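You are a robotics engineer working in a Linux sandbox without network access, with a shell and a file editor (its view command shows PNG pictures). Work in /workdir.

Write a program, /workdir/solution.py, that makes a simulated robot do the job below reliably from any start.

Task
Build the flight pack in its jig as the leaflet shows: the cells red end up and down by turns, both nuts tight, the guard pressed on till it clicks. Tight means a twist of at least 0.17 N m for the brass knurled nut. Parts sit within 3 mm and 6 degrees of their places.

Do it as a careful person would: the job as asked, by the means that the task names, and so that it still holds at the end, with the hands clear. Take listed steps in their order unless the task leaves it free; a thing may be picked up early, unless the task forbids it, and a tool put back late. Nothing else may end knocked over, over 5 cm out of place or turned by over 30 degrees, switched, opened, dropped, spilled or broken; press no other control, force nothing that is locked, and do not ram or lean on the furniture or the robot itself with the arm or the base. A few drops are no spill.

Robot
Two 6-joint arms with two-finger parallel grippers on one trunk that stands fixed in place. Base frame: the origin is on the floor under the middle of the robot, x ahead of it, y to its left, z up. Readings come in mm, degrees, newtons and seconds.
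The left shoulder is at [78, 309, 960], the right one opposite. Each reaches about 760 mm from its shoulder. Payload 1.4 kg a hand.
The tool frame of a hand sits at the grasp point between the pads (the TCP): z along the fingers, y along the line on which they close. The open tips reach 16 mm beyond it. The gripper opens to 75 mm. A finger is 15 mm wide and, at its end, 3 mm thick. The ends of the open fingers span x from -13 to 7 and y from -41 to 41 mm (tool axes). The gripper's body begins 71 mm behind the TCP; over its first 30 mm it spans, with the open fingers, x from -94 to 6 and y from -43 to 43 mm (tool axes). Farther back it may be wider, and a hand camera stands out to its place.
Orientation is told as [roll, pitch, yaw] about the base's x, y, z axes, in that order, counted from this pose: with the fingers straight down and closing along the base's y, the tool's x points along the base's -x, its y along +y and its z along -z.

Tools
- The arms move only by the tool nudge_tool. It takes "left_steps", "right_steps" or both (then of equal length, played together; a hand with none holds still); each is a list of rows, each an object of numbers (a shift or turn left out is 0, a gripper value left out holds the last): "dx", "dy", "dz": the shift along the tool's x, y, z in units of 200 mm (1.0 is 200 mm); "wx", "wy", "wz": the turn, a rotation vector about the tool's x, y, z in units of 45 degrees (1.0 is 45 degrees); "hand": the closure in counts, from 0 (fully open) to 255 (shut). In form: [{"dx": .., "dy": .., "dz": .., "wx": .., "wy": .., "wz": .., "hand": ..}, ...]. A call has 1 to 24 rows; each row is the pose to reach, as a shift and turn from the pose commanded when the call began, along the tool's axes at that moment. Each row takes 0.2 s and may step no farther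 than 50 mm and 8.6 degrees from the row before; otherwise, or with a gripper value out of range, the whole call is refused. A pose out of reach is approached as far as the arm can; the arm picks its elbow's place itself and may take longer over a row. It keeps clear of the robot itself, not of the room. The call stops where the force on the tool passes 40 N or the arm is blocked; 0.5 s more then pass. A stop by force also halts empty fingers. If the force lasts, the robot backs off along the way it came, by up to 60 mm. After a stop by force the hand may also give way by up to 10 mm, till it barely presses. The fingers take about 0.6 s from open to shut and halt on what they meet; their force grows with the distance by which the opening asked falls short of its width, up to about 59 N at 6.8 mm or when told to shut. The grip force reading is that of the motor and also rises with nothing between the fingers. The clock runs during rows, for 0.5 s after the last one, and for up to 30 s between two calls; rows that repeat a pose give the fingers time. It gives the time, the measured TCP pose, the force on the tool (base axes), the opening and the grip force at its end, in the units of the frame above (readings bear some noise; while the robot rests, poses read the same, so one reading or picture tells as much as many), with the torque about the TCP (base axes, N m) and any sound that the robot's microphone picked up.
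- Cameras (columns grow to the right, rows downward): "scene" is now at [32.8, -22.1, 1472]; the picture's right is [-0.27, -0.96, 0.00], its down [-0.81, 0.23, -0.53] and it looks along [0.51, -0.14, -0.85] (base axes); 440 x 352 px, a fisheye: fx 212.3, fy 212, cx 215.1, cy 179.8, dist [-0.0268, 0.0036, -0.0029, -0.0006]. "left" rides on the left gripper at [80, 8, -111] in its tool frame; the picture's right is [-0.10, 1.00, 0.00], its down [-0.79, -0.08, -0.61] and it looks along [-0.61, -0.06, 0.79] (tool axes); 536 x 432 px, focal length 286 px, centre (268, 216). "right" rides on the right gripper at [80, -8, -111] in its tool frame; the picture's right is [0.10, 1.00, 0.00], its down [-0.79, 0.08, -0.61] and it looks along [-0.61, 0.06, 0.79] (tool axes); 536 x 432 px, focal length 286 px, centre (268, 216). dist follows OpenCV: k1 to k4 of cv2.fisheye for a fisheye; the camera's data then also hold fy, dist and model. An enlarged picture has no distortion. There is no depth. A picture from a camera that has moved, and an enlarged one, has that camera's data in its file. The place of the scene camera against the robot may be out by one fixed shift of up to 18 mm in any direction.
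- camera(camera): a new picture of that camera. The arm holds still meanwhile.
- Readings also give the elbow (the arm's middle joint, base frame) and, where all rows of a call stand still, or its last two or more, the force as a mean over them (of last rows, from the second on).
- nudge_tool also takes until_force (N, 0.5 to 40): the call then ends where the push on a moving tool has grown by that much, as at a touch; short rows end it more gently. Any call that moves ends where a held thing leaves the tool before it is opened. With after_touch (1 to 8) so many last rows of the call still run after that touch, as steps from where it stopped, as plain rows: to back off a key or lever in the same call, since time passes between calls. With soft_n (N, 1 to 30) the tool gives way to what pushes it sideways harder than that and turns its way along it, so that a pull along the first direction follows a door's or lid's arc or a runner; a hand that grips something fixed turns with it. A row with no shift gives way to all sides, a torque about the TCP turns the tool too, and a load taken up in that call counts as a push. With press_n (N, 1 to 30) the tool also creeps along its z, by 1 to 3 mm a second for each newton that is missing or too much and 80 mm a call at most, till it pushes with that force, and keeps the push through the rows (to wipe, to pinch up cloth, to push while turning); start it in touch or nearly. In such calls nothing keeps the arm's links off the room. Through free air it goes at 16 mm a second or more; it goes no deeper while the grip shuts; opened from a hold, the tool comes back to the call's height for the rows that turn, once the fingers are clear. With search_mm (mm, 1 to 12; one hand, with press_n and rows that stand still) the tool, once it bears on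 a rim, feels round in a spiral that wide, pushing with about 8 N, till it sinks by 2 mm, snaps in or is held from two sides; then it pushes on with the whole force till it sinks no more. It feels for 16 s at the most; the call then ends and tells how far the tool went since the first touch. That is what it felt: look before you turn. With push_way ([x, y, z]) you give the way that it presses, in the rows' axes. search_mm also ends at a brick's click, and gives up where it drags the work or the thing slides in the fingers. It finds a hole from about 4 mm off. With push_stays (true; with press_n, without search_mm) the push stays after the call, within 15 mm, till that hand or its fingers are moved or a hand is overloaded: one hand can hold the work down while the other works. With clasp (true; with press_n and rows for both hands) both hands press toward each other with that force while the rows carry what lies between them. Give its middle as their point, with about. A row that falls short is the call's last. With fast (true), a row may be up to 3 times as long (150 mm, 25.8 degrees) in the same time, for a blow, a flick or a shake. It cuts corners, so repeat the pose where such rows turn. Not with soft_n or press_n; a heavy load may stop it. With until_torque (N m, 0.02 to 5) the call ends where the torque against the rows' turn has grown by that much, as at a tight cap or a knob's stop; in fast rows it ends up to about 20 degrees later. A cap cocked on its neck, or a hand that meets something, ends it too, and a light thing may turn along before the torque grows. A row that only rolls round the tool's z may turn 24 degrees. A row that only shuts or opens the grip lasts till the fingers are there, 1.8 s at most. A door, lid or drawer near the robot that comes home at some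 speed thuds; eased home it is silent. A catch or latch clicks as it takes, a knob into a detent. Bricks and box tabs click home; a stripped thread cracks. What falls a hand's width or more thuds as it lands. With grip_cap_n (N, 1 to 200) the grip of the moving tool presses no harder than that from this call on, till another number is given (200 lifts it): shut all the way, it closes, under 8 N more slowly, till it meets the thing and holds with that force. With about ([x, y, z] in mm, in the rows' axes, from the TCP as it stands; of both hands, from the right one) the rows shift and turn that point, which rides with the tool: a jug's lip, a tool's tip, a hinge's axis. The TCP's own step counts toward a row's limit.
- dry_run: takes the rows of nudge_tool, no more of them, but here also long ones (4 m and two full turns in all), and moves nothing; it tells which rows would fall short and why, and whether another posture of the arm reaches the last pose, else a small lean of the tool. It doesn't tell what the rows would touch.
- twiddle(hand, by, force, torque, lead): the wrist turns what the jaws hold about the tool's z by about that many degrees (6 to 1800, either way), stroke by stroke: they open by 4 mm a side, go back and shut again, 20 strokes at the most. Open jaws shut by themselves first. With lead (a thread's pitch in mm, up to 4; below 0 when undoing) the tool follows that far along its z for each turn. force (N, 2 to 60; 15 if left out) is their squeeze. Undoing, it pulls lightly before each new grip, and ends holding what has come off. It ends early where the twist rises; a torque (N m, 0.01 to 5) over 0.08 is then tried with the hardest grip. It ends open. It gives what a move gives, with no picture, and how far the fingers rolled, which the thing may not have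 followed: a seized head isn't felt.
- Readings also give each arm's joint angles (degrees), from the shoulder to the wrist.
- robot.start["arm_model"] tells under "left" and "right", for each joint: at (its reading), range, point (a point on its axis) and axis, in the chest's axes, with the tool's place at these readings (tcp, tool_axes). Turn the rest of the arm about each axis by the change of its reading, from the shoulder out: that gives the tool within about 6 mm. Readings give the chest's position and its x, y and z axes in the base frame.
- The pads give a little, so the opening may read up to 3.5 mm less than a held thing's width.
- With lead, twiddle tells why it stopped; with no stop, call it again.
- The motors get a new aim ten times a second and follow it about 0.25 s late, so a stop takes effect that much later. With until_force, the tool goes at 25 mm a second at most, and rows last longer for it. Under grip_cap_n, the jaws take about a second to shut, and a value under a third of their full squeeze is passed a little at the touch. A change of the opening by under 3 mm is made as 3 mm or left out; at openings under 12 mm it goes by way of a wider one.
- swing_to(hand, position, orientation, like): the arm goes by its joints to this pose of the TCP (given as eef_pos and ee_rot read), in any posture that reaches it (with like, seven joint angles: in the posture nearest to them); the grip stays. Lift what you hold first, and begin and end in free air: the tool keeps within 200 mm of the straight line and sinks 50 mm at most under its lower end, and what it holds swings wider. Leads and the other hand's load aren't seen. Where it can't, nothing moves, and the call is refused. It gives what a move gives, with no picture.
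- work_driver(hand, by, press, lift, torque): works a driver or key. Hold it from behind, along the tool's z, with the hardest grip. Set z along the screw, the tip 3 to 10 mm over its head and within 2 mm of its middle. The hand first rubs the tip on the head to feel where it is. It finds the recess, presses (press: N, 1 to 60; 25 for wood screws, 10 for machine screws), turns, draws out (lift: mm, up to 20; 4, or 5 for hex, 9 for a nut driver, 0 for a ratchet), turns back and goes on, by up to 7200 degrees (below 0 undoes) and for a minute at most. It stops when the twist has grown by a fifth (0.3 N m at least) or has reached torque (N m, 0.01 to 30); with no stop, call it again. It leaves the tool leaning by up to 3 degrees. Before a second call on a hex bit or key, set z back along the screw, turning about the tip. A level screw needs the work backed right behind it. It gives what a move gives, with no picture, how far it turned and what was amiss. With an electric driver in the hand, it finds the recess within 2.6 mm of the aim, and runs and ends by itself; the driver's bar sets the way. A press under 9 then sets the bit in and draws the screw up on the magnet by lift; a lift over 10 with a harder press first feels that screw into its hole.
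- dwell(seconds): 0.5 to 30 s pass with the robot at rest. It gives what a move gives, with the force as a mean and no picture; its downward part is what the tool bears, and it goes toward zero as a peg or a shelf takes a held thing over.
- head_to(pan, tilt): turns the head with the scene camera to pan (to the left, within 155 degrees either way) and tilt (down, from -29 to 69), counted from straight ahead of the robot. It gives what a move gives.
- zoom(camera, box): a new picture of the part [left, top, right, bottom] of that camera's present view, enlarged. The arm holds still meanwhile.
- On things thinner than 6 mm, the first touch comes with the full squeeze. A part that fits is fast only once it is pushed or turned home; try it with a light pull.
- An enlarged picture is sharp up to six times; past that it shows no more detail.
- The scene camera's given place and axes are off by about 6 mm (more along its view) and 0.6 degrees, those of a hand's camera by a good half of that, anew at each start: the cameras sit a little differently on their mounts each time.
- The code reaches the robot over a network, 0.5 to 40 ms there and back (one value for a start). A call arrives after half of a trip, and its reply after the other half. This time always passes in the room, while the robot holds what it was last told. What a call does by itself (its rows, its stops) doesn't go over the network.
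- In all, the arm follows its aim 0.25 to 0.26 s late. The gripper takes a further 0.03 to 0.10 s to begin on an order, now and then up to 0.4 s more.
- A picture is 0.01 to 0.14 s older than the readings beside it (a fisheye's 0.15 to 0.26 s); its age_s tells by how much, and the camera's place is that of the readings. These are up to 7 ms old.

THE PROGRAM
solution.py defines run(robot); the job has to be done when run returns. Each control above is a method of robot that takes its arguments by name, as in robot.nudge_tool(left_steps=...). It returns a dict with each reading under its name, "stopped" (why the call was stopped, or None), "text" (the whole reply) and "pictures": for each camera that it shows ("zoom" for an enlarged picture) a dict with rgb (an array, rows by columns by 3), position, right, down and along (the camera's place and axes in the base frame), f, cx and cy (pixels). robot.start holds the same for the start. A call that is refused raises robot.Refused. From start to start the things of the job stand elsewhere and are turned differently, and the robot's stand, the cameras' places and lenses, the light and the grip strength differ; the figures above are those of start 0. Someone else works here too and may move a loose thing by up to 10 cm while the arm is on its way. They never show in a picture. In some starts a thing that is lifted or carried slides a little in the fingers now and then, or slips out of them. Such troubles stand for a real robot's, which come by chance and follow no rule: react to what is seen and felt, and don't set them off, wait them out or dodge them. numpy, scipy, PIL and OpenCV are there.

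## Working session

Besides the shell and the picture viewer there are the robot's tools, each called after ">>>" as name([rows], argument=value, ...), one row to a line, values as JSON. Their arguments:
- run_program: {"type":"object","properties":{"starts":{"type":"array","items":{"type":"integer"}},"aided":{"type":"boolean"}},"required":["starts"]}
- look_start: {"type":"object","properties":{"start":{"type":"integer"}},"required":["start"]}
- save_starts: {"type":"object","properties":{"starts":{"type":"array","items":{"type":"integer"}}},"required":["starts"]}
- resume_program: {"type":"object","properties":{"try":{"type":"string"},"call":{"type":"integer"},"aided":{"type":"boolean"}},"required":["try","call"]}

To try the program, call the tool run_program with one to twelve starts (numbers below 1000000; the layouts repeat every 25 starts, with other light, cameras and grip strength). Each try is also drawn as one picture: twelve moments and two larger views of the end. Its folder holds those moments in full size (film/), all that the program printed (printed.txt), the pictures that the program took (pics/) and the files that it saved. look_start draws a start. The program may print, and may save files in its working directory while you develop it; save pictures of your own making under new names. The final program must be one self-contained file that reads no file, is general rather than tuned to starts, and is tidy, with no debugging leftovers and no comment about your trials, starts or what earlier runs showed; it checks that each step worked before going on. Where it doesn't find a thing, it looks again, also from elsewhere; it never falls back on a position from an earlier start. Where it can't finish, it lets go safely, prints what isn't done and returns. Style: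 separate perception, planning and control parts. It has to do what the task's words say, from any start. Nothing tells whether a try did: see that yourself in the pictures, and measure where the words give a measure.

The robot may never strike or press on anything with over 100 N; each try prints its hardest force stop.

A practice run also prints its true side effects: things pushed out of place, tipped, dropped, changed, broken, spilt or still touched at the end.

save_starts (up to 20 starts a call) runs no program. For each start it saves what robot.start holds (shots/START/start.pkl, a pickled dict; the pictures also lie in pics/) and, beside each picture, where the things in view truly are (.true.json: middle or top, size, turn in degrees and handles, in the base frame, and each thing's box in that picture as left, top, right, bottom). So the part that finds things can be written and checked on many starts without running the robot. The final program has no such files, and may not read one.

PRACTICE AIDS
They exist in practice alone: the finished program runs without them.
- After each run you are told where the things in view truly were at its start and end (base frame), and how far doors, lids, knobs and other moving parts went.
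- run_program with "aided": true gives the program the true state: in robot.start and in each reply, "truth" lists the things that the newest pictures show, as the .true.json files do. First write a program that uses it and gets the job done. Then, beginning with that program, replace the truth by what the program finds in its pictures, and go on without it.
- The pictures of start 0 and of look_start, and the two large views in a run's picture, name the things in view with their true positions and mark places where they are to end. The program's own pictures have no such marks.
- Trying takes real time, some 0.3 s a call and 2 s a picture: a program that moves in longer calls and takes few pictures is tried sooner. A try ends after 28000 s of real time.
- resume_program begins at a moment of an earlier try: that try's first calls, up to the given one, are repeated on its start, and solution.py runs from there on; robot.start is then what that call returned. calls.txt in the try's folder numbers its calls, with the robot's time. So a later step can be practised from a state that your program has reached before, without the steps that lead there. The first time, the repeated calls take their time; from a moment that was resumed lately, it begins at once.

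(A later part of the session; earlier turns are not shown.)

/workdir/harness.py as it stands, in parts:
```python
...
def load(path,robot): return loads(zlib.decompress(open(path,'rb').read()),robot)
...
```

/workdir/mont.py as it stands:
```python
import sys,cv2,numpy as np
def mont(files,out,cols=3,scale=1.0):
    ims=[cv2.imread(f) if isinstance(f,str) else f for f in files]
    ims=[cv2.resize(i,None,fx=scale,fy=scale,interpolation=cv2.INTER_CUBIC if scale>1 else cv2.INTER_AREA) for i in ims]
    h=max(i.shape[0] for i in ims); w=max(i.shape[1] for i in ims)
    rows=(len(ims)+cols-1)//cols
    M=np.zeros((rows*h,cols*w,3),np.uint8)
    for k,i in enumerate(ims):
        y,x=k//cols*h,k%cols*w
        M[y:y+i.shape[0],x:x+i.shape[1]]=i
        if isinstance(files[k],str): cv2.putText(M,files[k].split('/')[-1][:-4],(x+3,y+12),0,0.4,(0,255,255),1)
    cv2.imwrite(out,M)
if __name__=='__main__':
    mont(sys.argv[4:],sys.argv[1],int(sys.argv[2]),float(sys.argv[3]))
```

```bash
cd /workdir; sed -n 2495,2729p solution.py; ls runs/046_start63/pics | sed 's/_.*//' | sort -n | uniq | tail -30 | tr '\n' ' '
```

```text
            if self.lower(arm, seat, 0):
                arm.follow(arm.line(seat.tool_at(-3 - count), 3), rest=False)
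                self.watch(arm, seat)
                if seat.height < 1.0 + 0.2 * count:
                    return True
            self.rock(arm)
        return False

    def press_till_click(self, arm, seat):
        """Pushes ever harder; the robot may take the push for a block and end it."""
        for force in (12, 19, 25, None):
            if not arm.clicks:
                try:
                    arm.push(seat.part.centre, force) if force else arm.press(28)
                except Slip:
                    raise
                except Trouble:
                    arm.wait(0.5)

    # Nuts

    def watch_nut(self, stroke):
        nut = stroke.nut
        focus = np.vstack([nut.outline + shift for shift in box_points((-4, 4), (-8, 8), (-6, 18))])
        self.tracker.observe(stroke.arm, nut, focus, spread((0.1, 0.1, 0.5), 0.1))
        nut.home = shifted(nut.home, UP * (nut.local[2, 3] - nut.home[2, 3]))

    def grip_nut(self, stroke):
        for count in range(3):
            self.steer(stroke.arm, stroke.tool(0, count), 3)
            stroke.arm.grip(0, self.NUT_SQUEEZE)
            if abs(stroke.arm.opening - 21) < 2.2:
                return
            stroke.arm.grip(stroke.OPENING)
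            stroke.arm.rise(8)
            self.watch_nut(stroke)
        raise Trouble('the nut is not between the fingers')

    def wind(self, stroke, watch):
        """Gives a nut one stroke and comes back open; tells how far the hand turned and what stopped it."""
        arm, nut, stop = stroke.arm, stroke.nut, None
        self.grip_nut(stroke)
        try:
            arm.follow([arm.posture_for(stroke.tool(angle, -1.5)) for angle in stroke.angles(stroke.span)[1:]],
                       rest=False, until_torque=self.NUT_TWIST)
        except (Slip, Stall) as trouble:
            stop = trouble
        turned = max(stroke.turned(), 0)
        nut.local = nut.home = shifted(nut.home, -UP * THREAD_PITCH * turned / (2 * np.pi))
        if watch:
            self.watch_nut(stroke)
        arm.grip(stroke.OPENING)
        arm.travel(stroke.way_back(turned))
        return turned, stop

    def screw(self, nut, gap=-np.inf):
        """Turns a nut down till it is that near the cover, or else till it is tight; tells how far it turned.

        It is tight when the twist has ended two strokes running, the second of them at once.
        """
        stroke = plan_stroke(self.arms, nut, Surroundings(self.scene, [nut]), self.unfinished_strokes)
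        self.unfinished_strokes.append(stroke)
        self.fly(stroke.arm, stroke.tool(0, 22), stroke.OPENING)
        self.watch_nut(stroke)
        self.steer(stroke.arm, stroke.tool(0), 2.2)
        self.watch_nut(stroke)
        total, stops = 0.0, []
        for count in range(int(11 * 2 * np.pi / stroke.span)):
            tight = len(stops) >= 4 or len(stops) >= 2 and isinstance(stops[-1], Stall)
            if tight or nut.home[2, 3] < COVER_TOP + gap:
                break
            turned, stop = self.wind(stroke, watch=count % 3 == 1)
            total += turned
            stops = [] if stop is None else [*stops, stop] if turned < 35 * DEG else [stop]
        else:
            raise Trouble('the nut does not go down its thread')
        stroke.arm.rise(22)
        self.watch_nut(stroke)
        if nut.home[2, 3] > COVER_TOP + max(gap, 0) + 1.5:
            raise Trouble('the nut has stopped above the cover')
        self.unfinished_strokes.remove(stroke)
        return total


class Job:
    """The steps of the leaflet, each repeated till it is seen to have worked."""

    TRIES = 16

    def __init__(self, robot):
        self.robot = robot
        self.scene = Scene(robot)
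        self.hands = Hands(robot, self.scene)
        self.planner = Planner(self.scene, self.hands.arms)
        self.filled, self.placings, self.tight = {}, dict.fromkeys(SLOTS, 0), False

    def prepare(self):
        """Clears the head's view, finds the things, and finds out where the hands and their cameras truly are."""
        for arm in self.hands.arms:
            arm.travel([np.r_[arm.q[0], arm.park_posture[1:]], arm.park_posture])
            arm.parked = True
        self.first_of([partial(self.scene.survey, pan, tilt) for pan, tilt in ((0, 58), (12, 50), (-12, 64))])
        self.calibrate()

    def calibrate(self):
        for arm in self.hands.arms:
            self.first_of([partial(self.hands.calibrate, arm, bearing * DEG) for bearing in (0, 15, -15)])

    @staticmethod
    def first_of(ways):
        for way in ways[:-1]:
            with suppress(Trouble):
                return way()
        return ways[-1]()

    def regroup(self, slot):
        """Takes the hands out of the way and finds the loose parts anew."""
        for arm in self.hands.arms:
            self.hands.back_off(arm)
        if self.filled and self.filled[SHELL_SLOT] in self.hands.tracker.misplaced():
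            raise Trouble('the shell has left the jig')
        wanted = None if slot in self.filled else slot
        self.scene.take_stock(self.scene.overview(), wanted)
        if wanted:
            self.hands.look_round(slot.name)

    def insist(self, slot, step):
        """Repeats a step on a slot till it gives a result; it regroups after troubles and calibrates if they last."""
        troubles = 0
        for _ in range(self.TRIES):
            try:
                if self.scene.stale:
                    self.regroup(slot)
                if troubles % 4 == 2:
                    self.calibrate()
                result, troubles = step(slot), 0
                if result is not None:
                    return result
            except (Trouble, self.robot.Refused) as trouble:
                print(f'{slot.name}: {trouble}')
                troubles += 1
                self.scene.stale |= not isinstance(trouble, Surprise)
        raise Trouble(f'the {slot.name} could not be finished')

    def seated_part(self, slot):
        """The loose part that fills a slot, if any; from then on it belongs to the pack."""
        base, height = self.scene.base_for(slot), np.clip(1.4 + 0.4 * self.placings[slot], 1.8, 3)
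        for part in self.scene.loose(slot.name):
            for place in base.world @ slot.local @ spins(slot.name, 180):
                seat = Seat(part, base, place, slot)
                if slot is GUARD_SLOT:
                    home = seat.engaged and any(arm.clicks for arm in self.hands.arms)
                else:
                    home = seat.is_within(height, 8 if slot in NUT_SLOTS else 4)
                if home and slot in NUT_SLOTS and seat.height < -0.6 * THREAD_LENGTH:
                    part.local = seat.world @ pose(-UP * THREAD_LENGTH) @ resting('nut', OVER)
                    raise Surprise('the nut has slid past the thread, so it is upside down')
                if home:
                    part.attach(base)
                    part.local = part.home = seat.local
                    self.filled[slot] = part
                    return part
        return None

    def transfer(self, plan):
        arm, hands = plan.arm, self.hands
        seat = plan.slot and Seat(plan.part, self.scene.base_for(plan.slot), plan.place, plan.slot)
        hands.grasp(plan)
        if not seat:
            hands.lift(arm, plan.source.rise)
            return hands.put_down(arm, plan.place, plan.leave_opening)
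        if not seat.engaged:
            hands.lift(arm, plan.source.rise)
            hands.bring(arm, seat)
            hands.engage(arm, seat)
        if plan.slot is GUARD_SLOT:
            hands.press_till_click(arm, seat)
        elif not hands.slide_home(arm, seat):
            self.scene.stale = True
        hands.release(arm, plan.leave_opening)
        self.placings[plan.slot] += 1
        return hands.watch(arm, seat)

    def fill(self, slot):
        """One move toward filling a slot; gives the part once it is there."""
        if not self.seated_part(slot):
            plan = self.planner.next_move(slot)
            try:
                self.hands.pull(plan) if isinstance(plan, Pull) else self.transfer(plan)
            except Trouble:
                self.planner.distrust(plan)
                raise
        return self.filled.get(slot) or self.seated_part(slot)

    def fit_nuts(self):
        """A nut that bears on the cover alone would tip it, so the first waits just above till the second is down."""
        first, second = NUT_SLOTS
        self.insist(first, self.fill)
        self.insist(first, lambda slot: self.hands.screw(self.filled[slot], gap=1.4))
        self.insist(second, self.fill)
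        for count, slot in enumerate([second, first] * 3):
            turned = self.insist(slot, lambda slot: self.hands.screw(self.filled[slot]))
            if count >= 2 and turned < 70 * DEG:
                break
        self.tight = True

    def build(self):
        self.prepare()
        for slot in (SHELL_SLOT, *CELL_SLOTS, *PLATE_SLOTS):
            self.insist(slot, self.fill)
        self.fit_nuts()
        for arm in self.hands.arms:
            arm.clicks = 0
        self.insist(GUARD_SLOT, self.fill)

    def finish(self):
        """Takes the hands clear and prints what is not done."""
        for arm in self.hands.arms if self.scene.leaflet else []:
            for _ in range(3):
                with suppress(Trouble, self.robot.Refused):
                    self.hands.back_off(arm)
        missing = [f'{slot.name} not fitted' for slot in SLOTS if slot not in self.filled]
        missing += [] if self.tight else ['nuts not tight']
        if self.filled:
            missing += [f'{part.name} out of place' for part in self.hands.tracker.misplaced()]
        print('Not done: ' + ', '.join(missing) if missing else 'The flight pack is built.')


def run(robot):
    job = Job(robot)
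    try:
        job.build()
    except Exception as trouble:  # whatever ends the job, the hands must still let go and withdraw
        print(f'Stopped: {trouble}')
    job.finish()
1398 1399 1402 1403 1406 1407 1410 1411 1414 1415 1416 1418 1419 1420 1422 1423 1424 1426 1427 1428 1430 1431 1432 1434 1435 1436 1443 1444 1445 1452 
```

```bash
cd /workdir; python3 - <<'E'
import glob,re
from mont import mont
fs=sorted(glob.glob('runs/046_start63/pics/*.png'),key=lambda f:int(f.split('/')[-1].split('_')[0]))
print([f.split('/')[-1] for f in fs[-20:]])
mont(fs[-12:],'/tmp/e63.png',3,0.9)
E
```

```text
['1416_zoom.png', '1418_left.png', '1419_zoom.png', '1420_zoom.png', '1422_left.png', '1423_zoom.png', '1424_zoom.png', '1426_left.png', '1427_zoom.png', '1428_zoom.png', '1430_left.png', '1431_zoom.png', '1432_zoom.png', '1434_left.png', '1435_zoom.png', '1436_zoom.png', '1443_left.png', '1444_zoom.png', '1445_zoom.png', '1452_zoom.png']
```

View /tmp/e63.png

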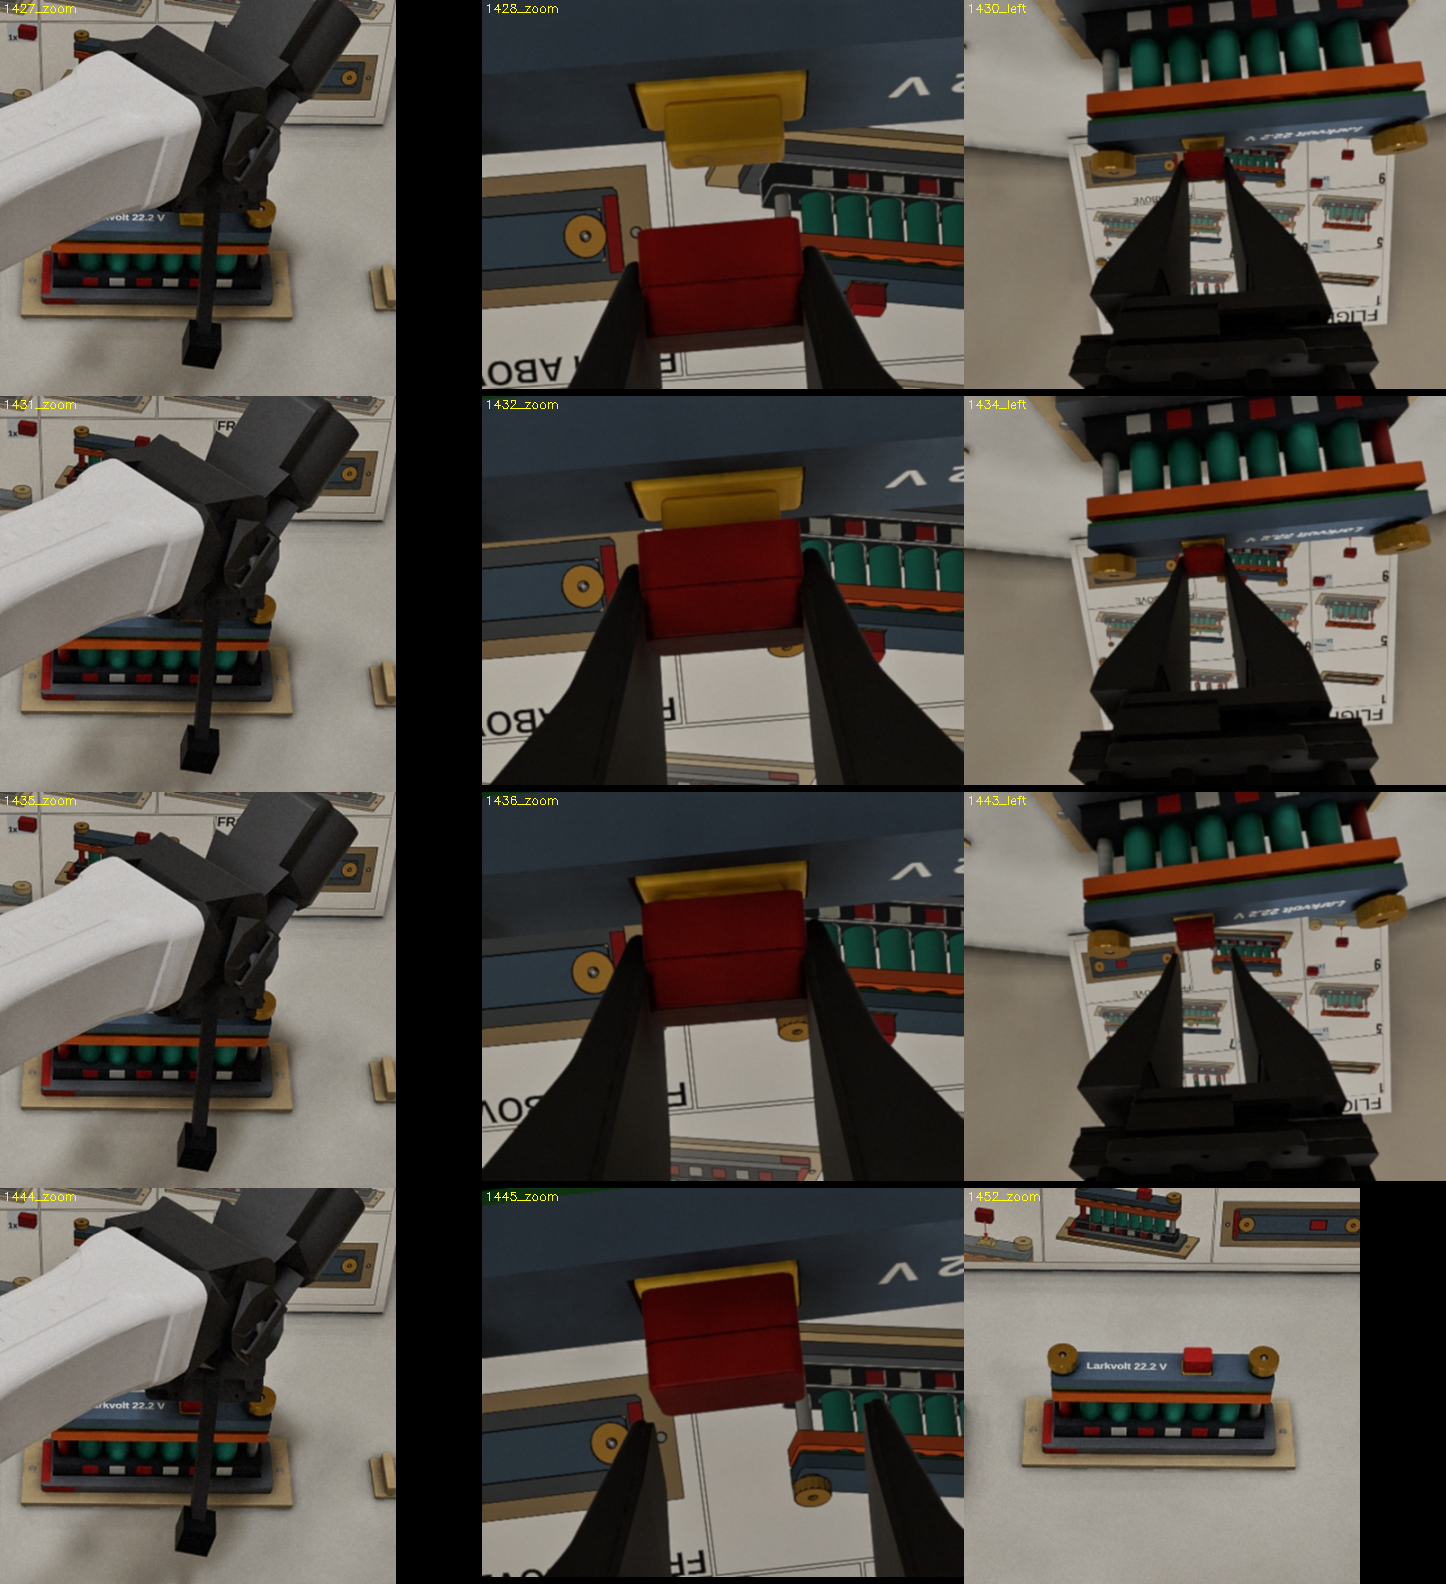

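```bash
cd /workdir; python3 - <<'E'
import glob,re,cv2
from mont import mont
ims=[]
for d in sorted(glob.glob('runs/046_*')):
    fs=sorted(glob.glob(d+'/pics/*.png'),key=lambda f:int(f.split('/')[-1].split('_')[0]))
    im=cv2.imread(fs[-1]); print(d,fs[-1],im.shape)
    cv2.putText(im,d[5:],(5,im.shape[0]-8),0,0.6,(0,0,255),2)
    ims.append(im)
mont(ims,'/tmp/ends.png',4,1.0)
E
for d in runs/046_*; do echo $d; awk '{ $1="";$2="";$3=""; print}' $d/calls.txt | cut -c1-110 | sed 's/[0-9.]\+/N/g' | sort | uniq -c | sort -rn | head -20; done | head -120
```

```text
runs/046_start20 runs/046_start20/pics/1253_zoom.png (440, 440, 3)
runs/046_start21 runs/046_start21/pics/1843_zoom.png (440, 440, 3)
runs/046_start22 runs/046_start22/pics/1496_zoom.png (440, 440, 3)
runs/046_start23 runs/046_start23/pics/1569_zoom.png (440, 440, 3)
runs/046_start24 runs/046_start24/pics/1419_zoom.png (440, 440, 3)
runs/046_start50 runs/046_start50/pics/1311_zoom.png (440, 440, 3)
runs/046_start53 runs/046_start53/pics/1548_zoom.png (440, 440, 3)
runs/046_start55 runs/046_start55/pics/1220_zoom.png (440, 440, 3)
runs/046_start57 runs/046_start57/pics/1420_zoom.png (440, 440, 3)
runs/046_start59 runs/046_start59/pics/1183_zoom.png (440, 440, 3)
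runs/046_start61 runs/046_start61/pics/1289_zoom.png (440, 440, 3)
runs/046_start63 runs/046_start63/pics/1452_zoom.png (440, 440, 3)
runs/046_start20
    582    nudge_tool
    380    zoom
    216    camera
      8    swing_to
      4    dwell
      1    head_to
runs/046_start21
    873    nudge_tool
    582    zoom
    304    camera
      8    swing_to
      7    dwell
      1    head_to
runs/046_start22
    695    nudge_tool
    472    zoom
    249    camera
      8    swing_to
      5    dwell
      1    head_to
runs/046_start23
    689    nudge_tool
    538    zoom
    249    camera
     14    dwell
     10    swing_to
      1    head_to
runs/046_start24
    657    nudge_tool
    450    zoom
    231    camera
      8    swing_to
      7    dwell
      1    head_to
runs/046_start50
    617    nudge_tool
    391    zoom
    227    camera
      7    swing_to
      4    dwell
      1    head_to
runs/046_start53
    710    nudge_tool
    478    zoom
    276    camera
      9    swing_to
      6    dwell
      1    head_to
runs/046_start55
    574    nudge_tool
    360    zoom
    216    camera
      6    swing_to
      2    dwell
      1    head_to
runs/046_start57
    662    nudge_tool
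    439    zoom
    239    camera
      8    swing_to
      6    dwell
      1    head_to
runs/046_start59
    552    nudge_tool
    364    zoom
    195    camera
      6    swing_to
      5    dwell
      1    head_to
runs/046_start61
    568    nudge_tool
    422    zoom
    224    camera
      8    swing_to
      6    dwell
      1    head_to
runs/046_start63
    667    nudge_tool
    450    zoom
    252    camera
      9    swing_to
      6    dwell
      1    head_to
```

View /tmp/ends.png

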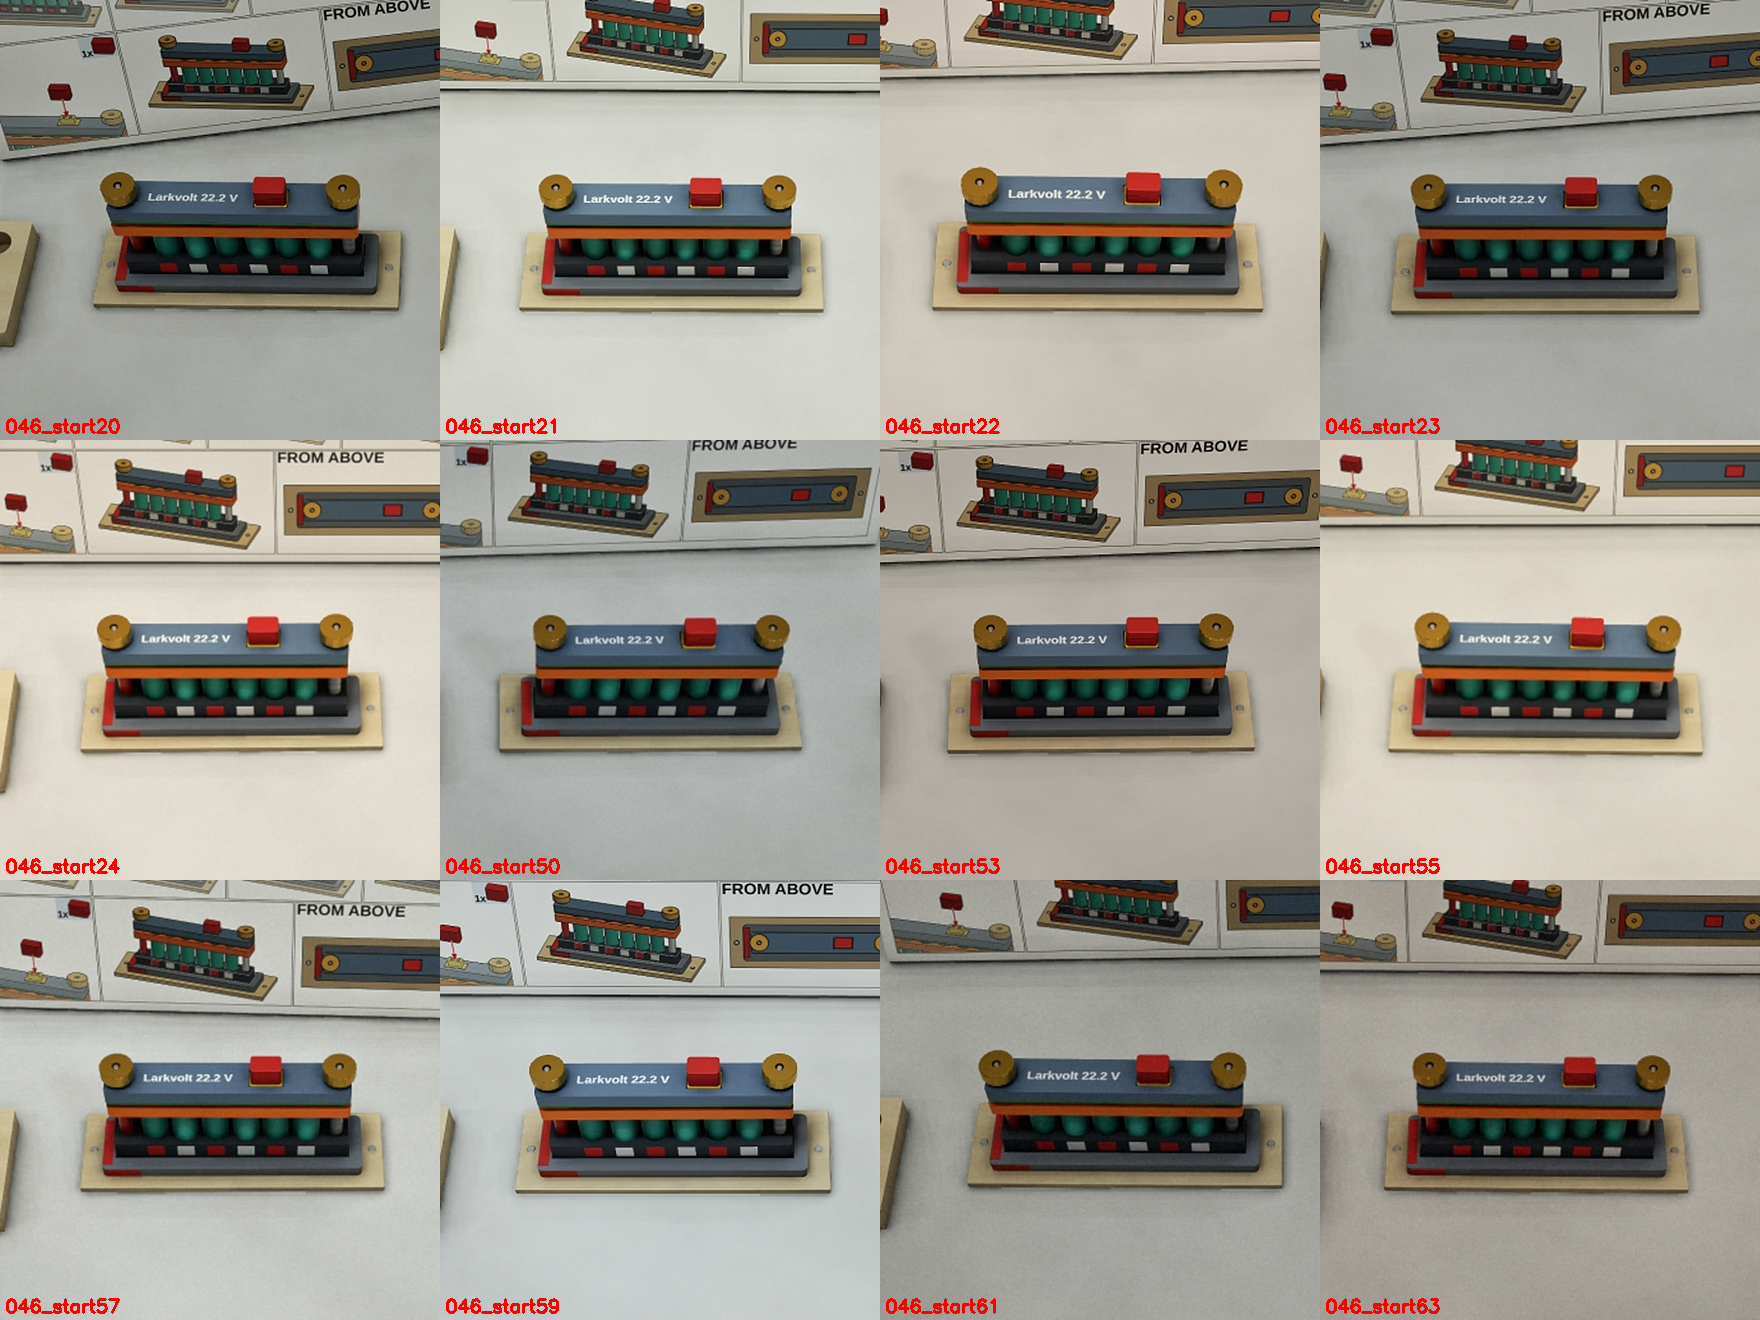

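```bash
cd /workdir; cat runs/046_start63/pics/1452_zoom.json; echo; cat runs/046_start63/pics/1443_left.json; echo; python3 - <<'E'
import glob,json,cv2,numpy as np
from mont import mont
def cam(f):
    return json.load(open(f[:-4]+'.json'))
d='runs/046_start63'
print(cam(d+'/pics/1444_zoom.png'))
E
```

```text
{"position": [35.4, 0.1, 1471.6], "right": [0.0014, -1.0, 0.0], "down": [-0.8486, -0.0012, -0.529], "along": [0.529, 0.0008, -0.8486], "f": 1217.4, "cx": 159.5, "cy": 353.4, "age_s": 0.232}
{"position": [418.6, -56.5, 891.9], "right": [0.0583, 0.9876, 0.1457], "down": [0.167, -0.1535, 0.9739], "along": [0.9842, -0.0324, -0.1739], "f": 286.3, "cx": 268.0, "cy": 216.0, "age_s": 0.02}
{'position': [35.4, 0.1, 1471.6], 'right': [0.0015, -1.0, 0.0], 'down': [-0.8486, -0.0012, -0.529], 'along': [0.529, 0.0008, -0.8486], 'f': 1204.8, 'cx': 117.6, 'cy': 395.0, 'age_s': 0.24}
```

```bash
cd /workdir; cat > /tmp/pol.py <<'E'
import glob,json,cv2,sys,numpy as np
sys.path.insert(0,'/workdir')
from mont import mont
def cam(f): return json.load(open(f[:-4]+'.json'))
def ray(c,u,v):
    return np.array(c['along'])+np.array(c['right'])*(u-c['cx'])/c['f']+np.array(c['down'])*(v-c['cy'])/c['f']
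def proj(c,p):
    d=p-np.array(c['position']); z=d@c['along']
    return np.c_[c['cx']+c['f']*(d@c['right'])/z, c['cy']+c['f']*(d@c['down'])/z], z
out=[]
for d in sorted(glob.glob('runs/046_*')):
    fs=sorted(glob.glob(d+'/pics/*.png'),key=lambda f:int(f.split('/')[-1].split('_')[0]))
    c=cam(fs[-1]); r=ray(c,220,235); p=np.array(c['position'])+r*(800-c['position'][2])/r[2]
    # scene zooms only: count of green/orange in the pack's box
    rows=[]
    for f in fs:
        if 'zoom' not in f: continue
        k=cam(f)
        if k['position'][2]<1400: continue
        box=p+np.array([[dx,dy,dz] for dx in(-20,20) for dy in(-80,80) for dz in(-20,25)])
        uv,_=proj(k,box); im=cv2.imread(f)
        x0,y0=np.floor(uv.min(0)).astype(int); x1,y1=np.ceil(uv.max(0)).astype(int)
        if x0<-30 or y0<-10 or x1>im.shape[1]+30 or y1>im.shape[0]+10: continue
        crop=im[max(y0,0):y1,max(x0,0):x1]
        hsv=cv2.cvtColor(crop,cv2.COLOR_BGR2HSV)
        g=((hsv[...,0]>70)&(hsv[...,0]<95)&(hsv[...,1]>120)).mean()
        o=((hsv[...,0]>7)&(hsv[...,0]<17)&(hsv[...,1]>200)&(hsv[...,2]>90)).mean()
        rows.append((f,g,o,(x0,y0,x1,y1)))
    first=next(i for i,r in enumerate(rows) if r[2]>0.06 and r[1]>0.02)
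    cand=[r for r in rows[:first] if r[2]<0.03]
    best=max(cand[-14:],key=lambda r:r[1])
    print(d,len(rows),rows[first][0].split('/')[-1],best[0].split('/')[-1],round(best[1],3),cand[-1][0].split('/')[-1])
    for r in (best,cand[-1]):
        im=cv2.imread(r[0]); x0,y0,x1,y1=r[3]
        crop=im[max(y0-25,0):y1+25,max(x0-25,0):x1+25]
        crop=cv2.resize(crop,(440,int(440*crop.shape[0]/crop.shape[1])),interpolation=cv2.INTER_CUBIC)[:260]
        cv2.putText(crop,d[14:]+' '+r[0].split('/')[-1][:-4],(3,14),0,0.5,(0,255,255),1)
        out.append(crop)
mont(out,'/tmp/pol.png',4,1.0)
E
python3 /tmp/pol.py
```

```text
runs/046_start20 151 539_zoom.png 512_zoom.png 0.287 535_zoom.png
runs/046_start21 201 1003_zoom.png 999_zoom.png 0.257 999_zoom.png
runs/046_start22 150 802_zoom.png 798_zoom.png 0.254 798_zoom.png
runs/046_start23 207 777_zoom.png 749_zoom.png 0.279 771_zoom.png
runs/046_start24 168 666_zoom.png 650_zoom.png 0.262 650_zoom.png
runs/046_start50 155 673_zoom.png 660_zoom.png 0.275 660_zoom.png
runs/046_start53 194 746_zoom.png 726_zoom.png 0.26 743_zoom.png
runs/046_start55 151 548_zoom.png 524_zoom.png 0.262 524_zoom.png
runs/046_start57 179 725_zoom.png 692_zoom.png 0.288 722_zoom.png
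runs/046_start59 136 493_zoom.png 467_zoom.png 0.288 489_zoom.png
runs/046_start61 135 665_zoom.png 642_zoom.png 0.27 661_zoom.png
runs/046_start63 178 694_zoom.png 689_zoom.png 0.266 689_zoom.png
```

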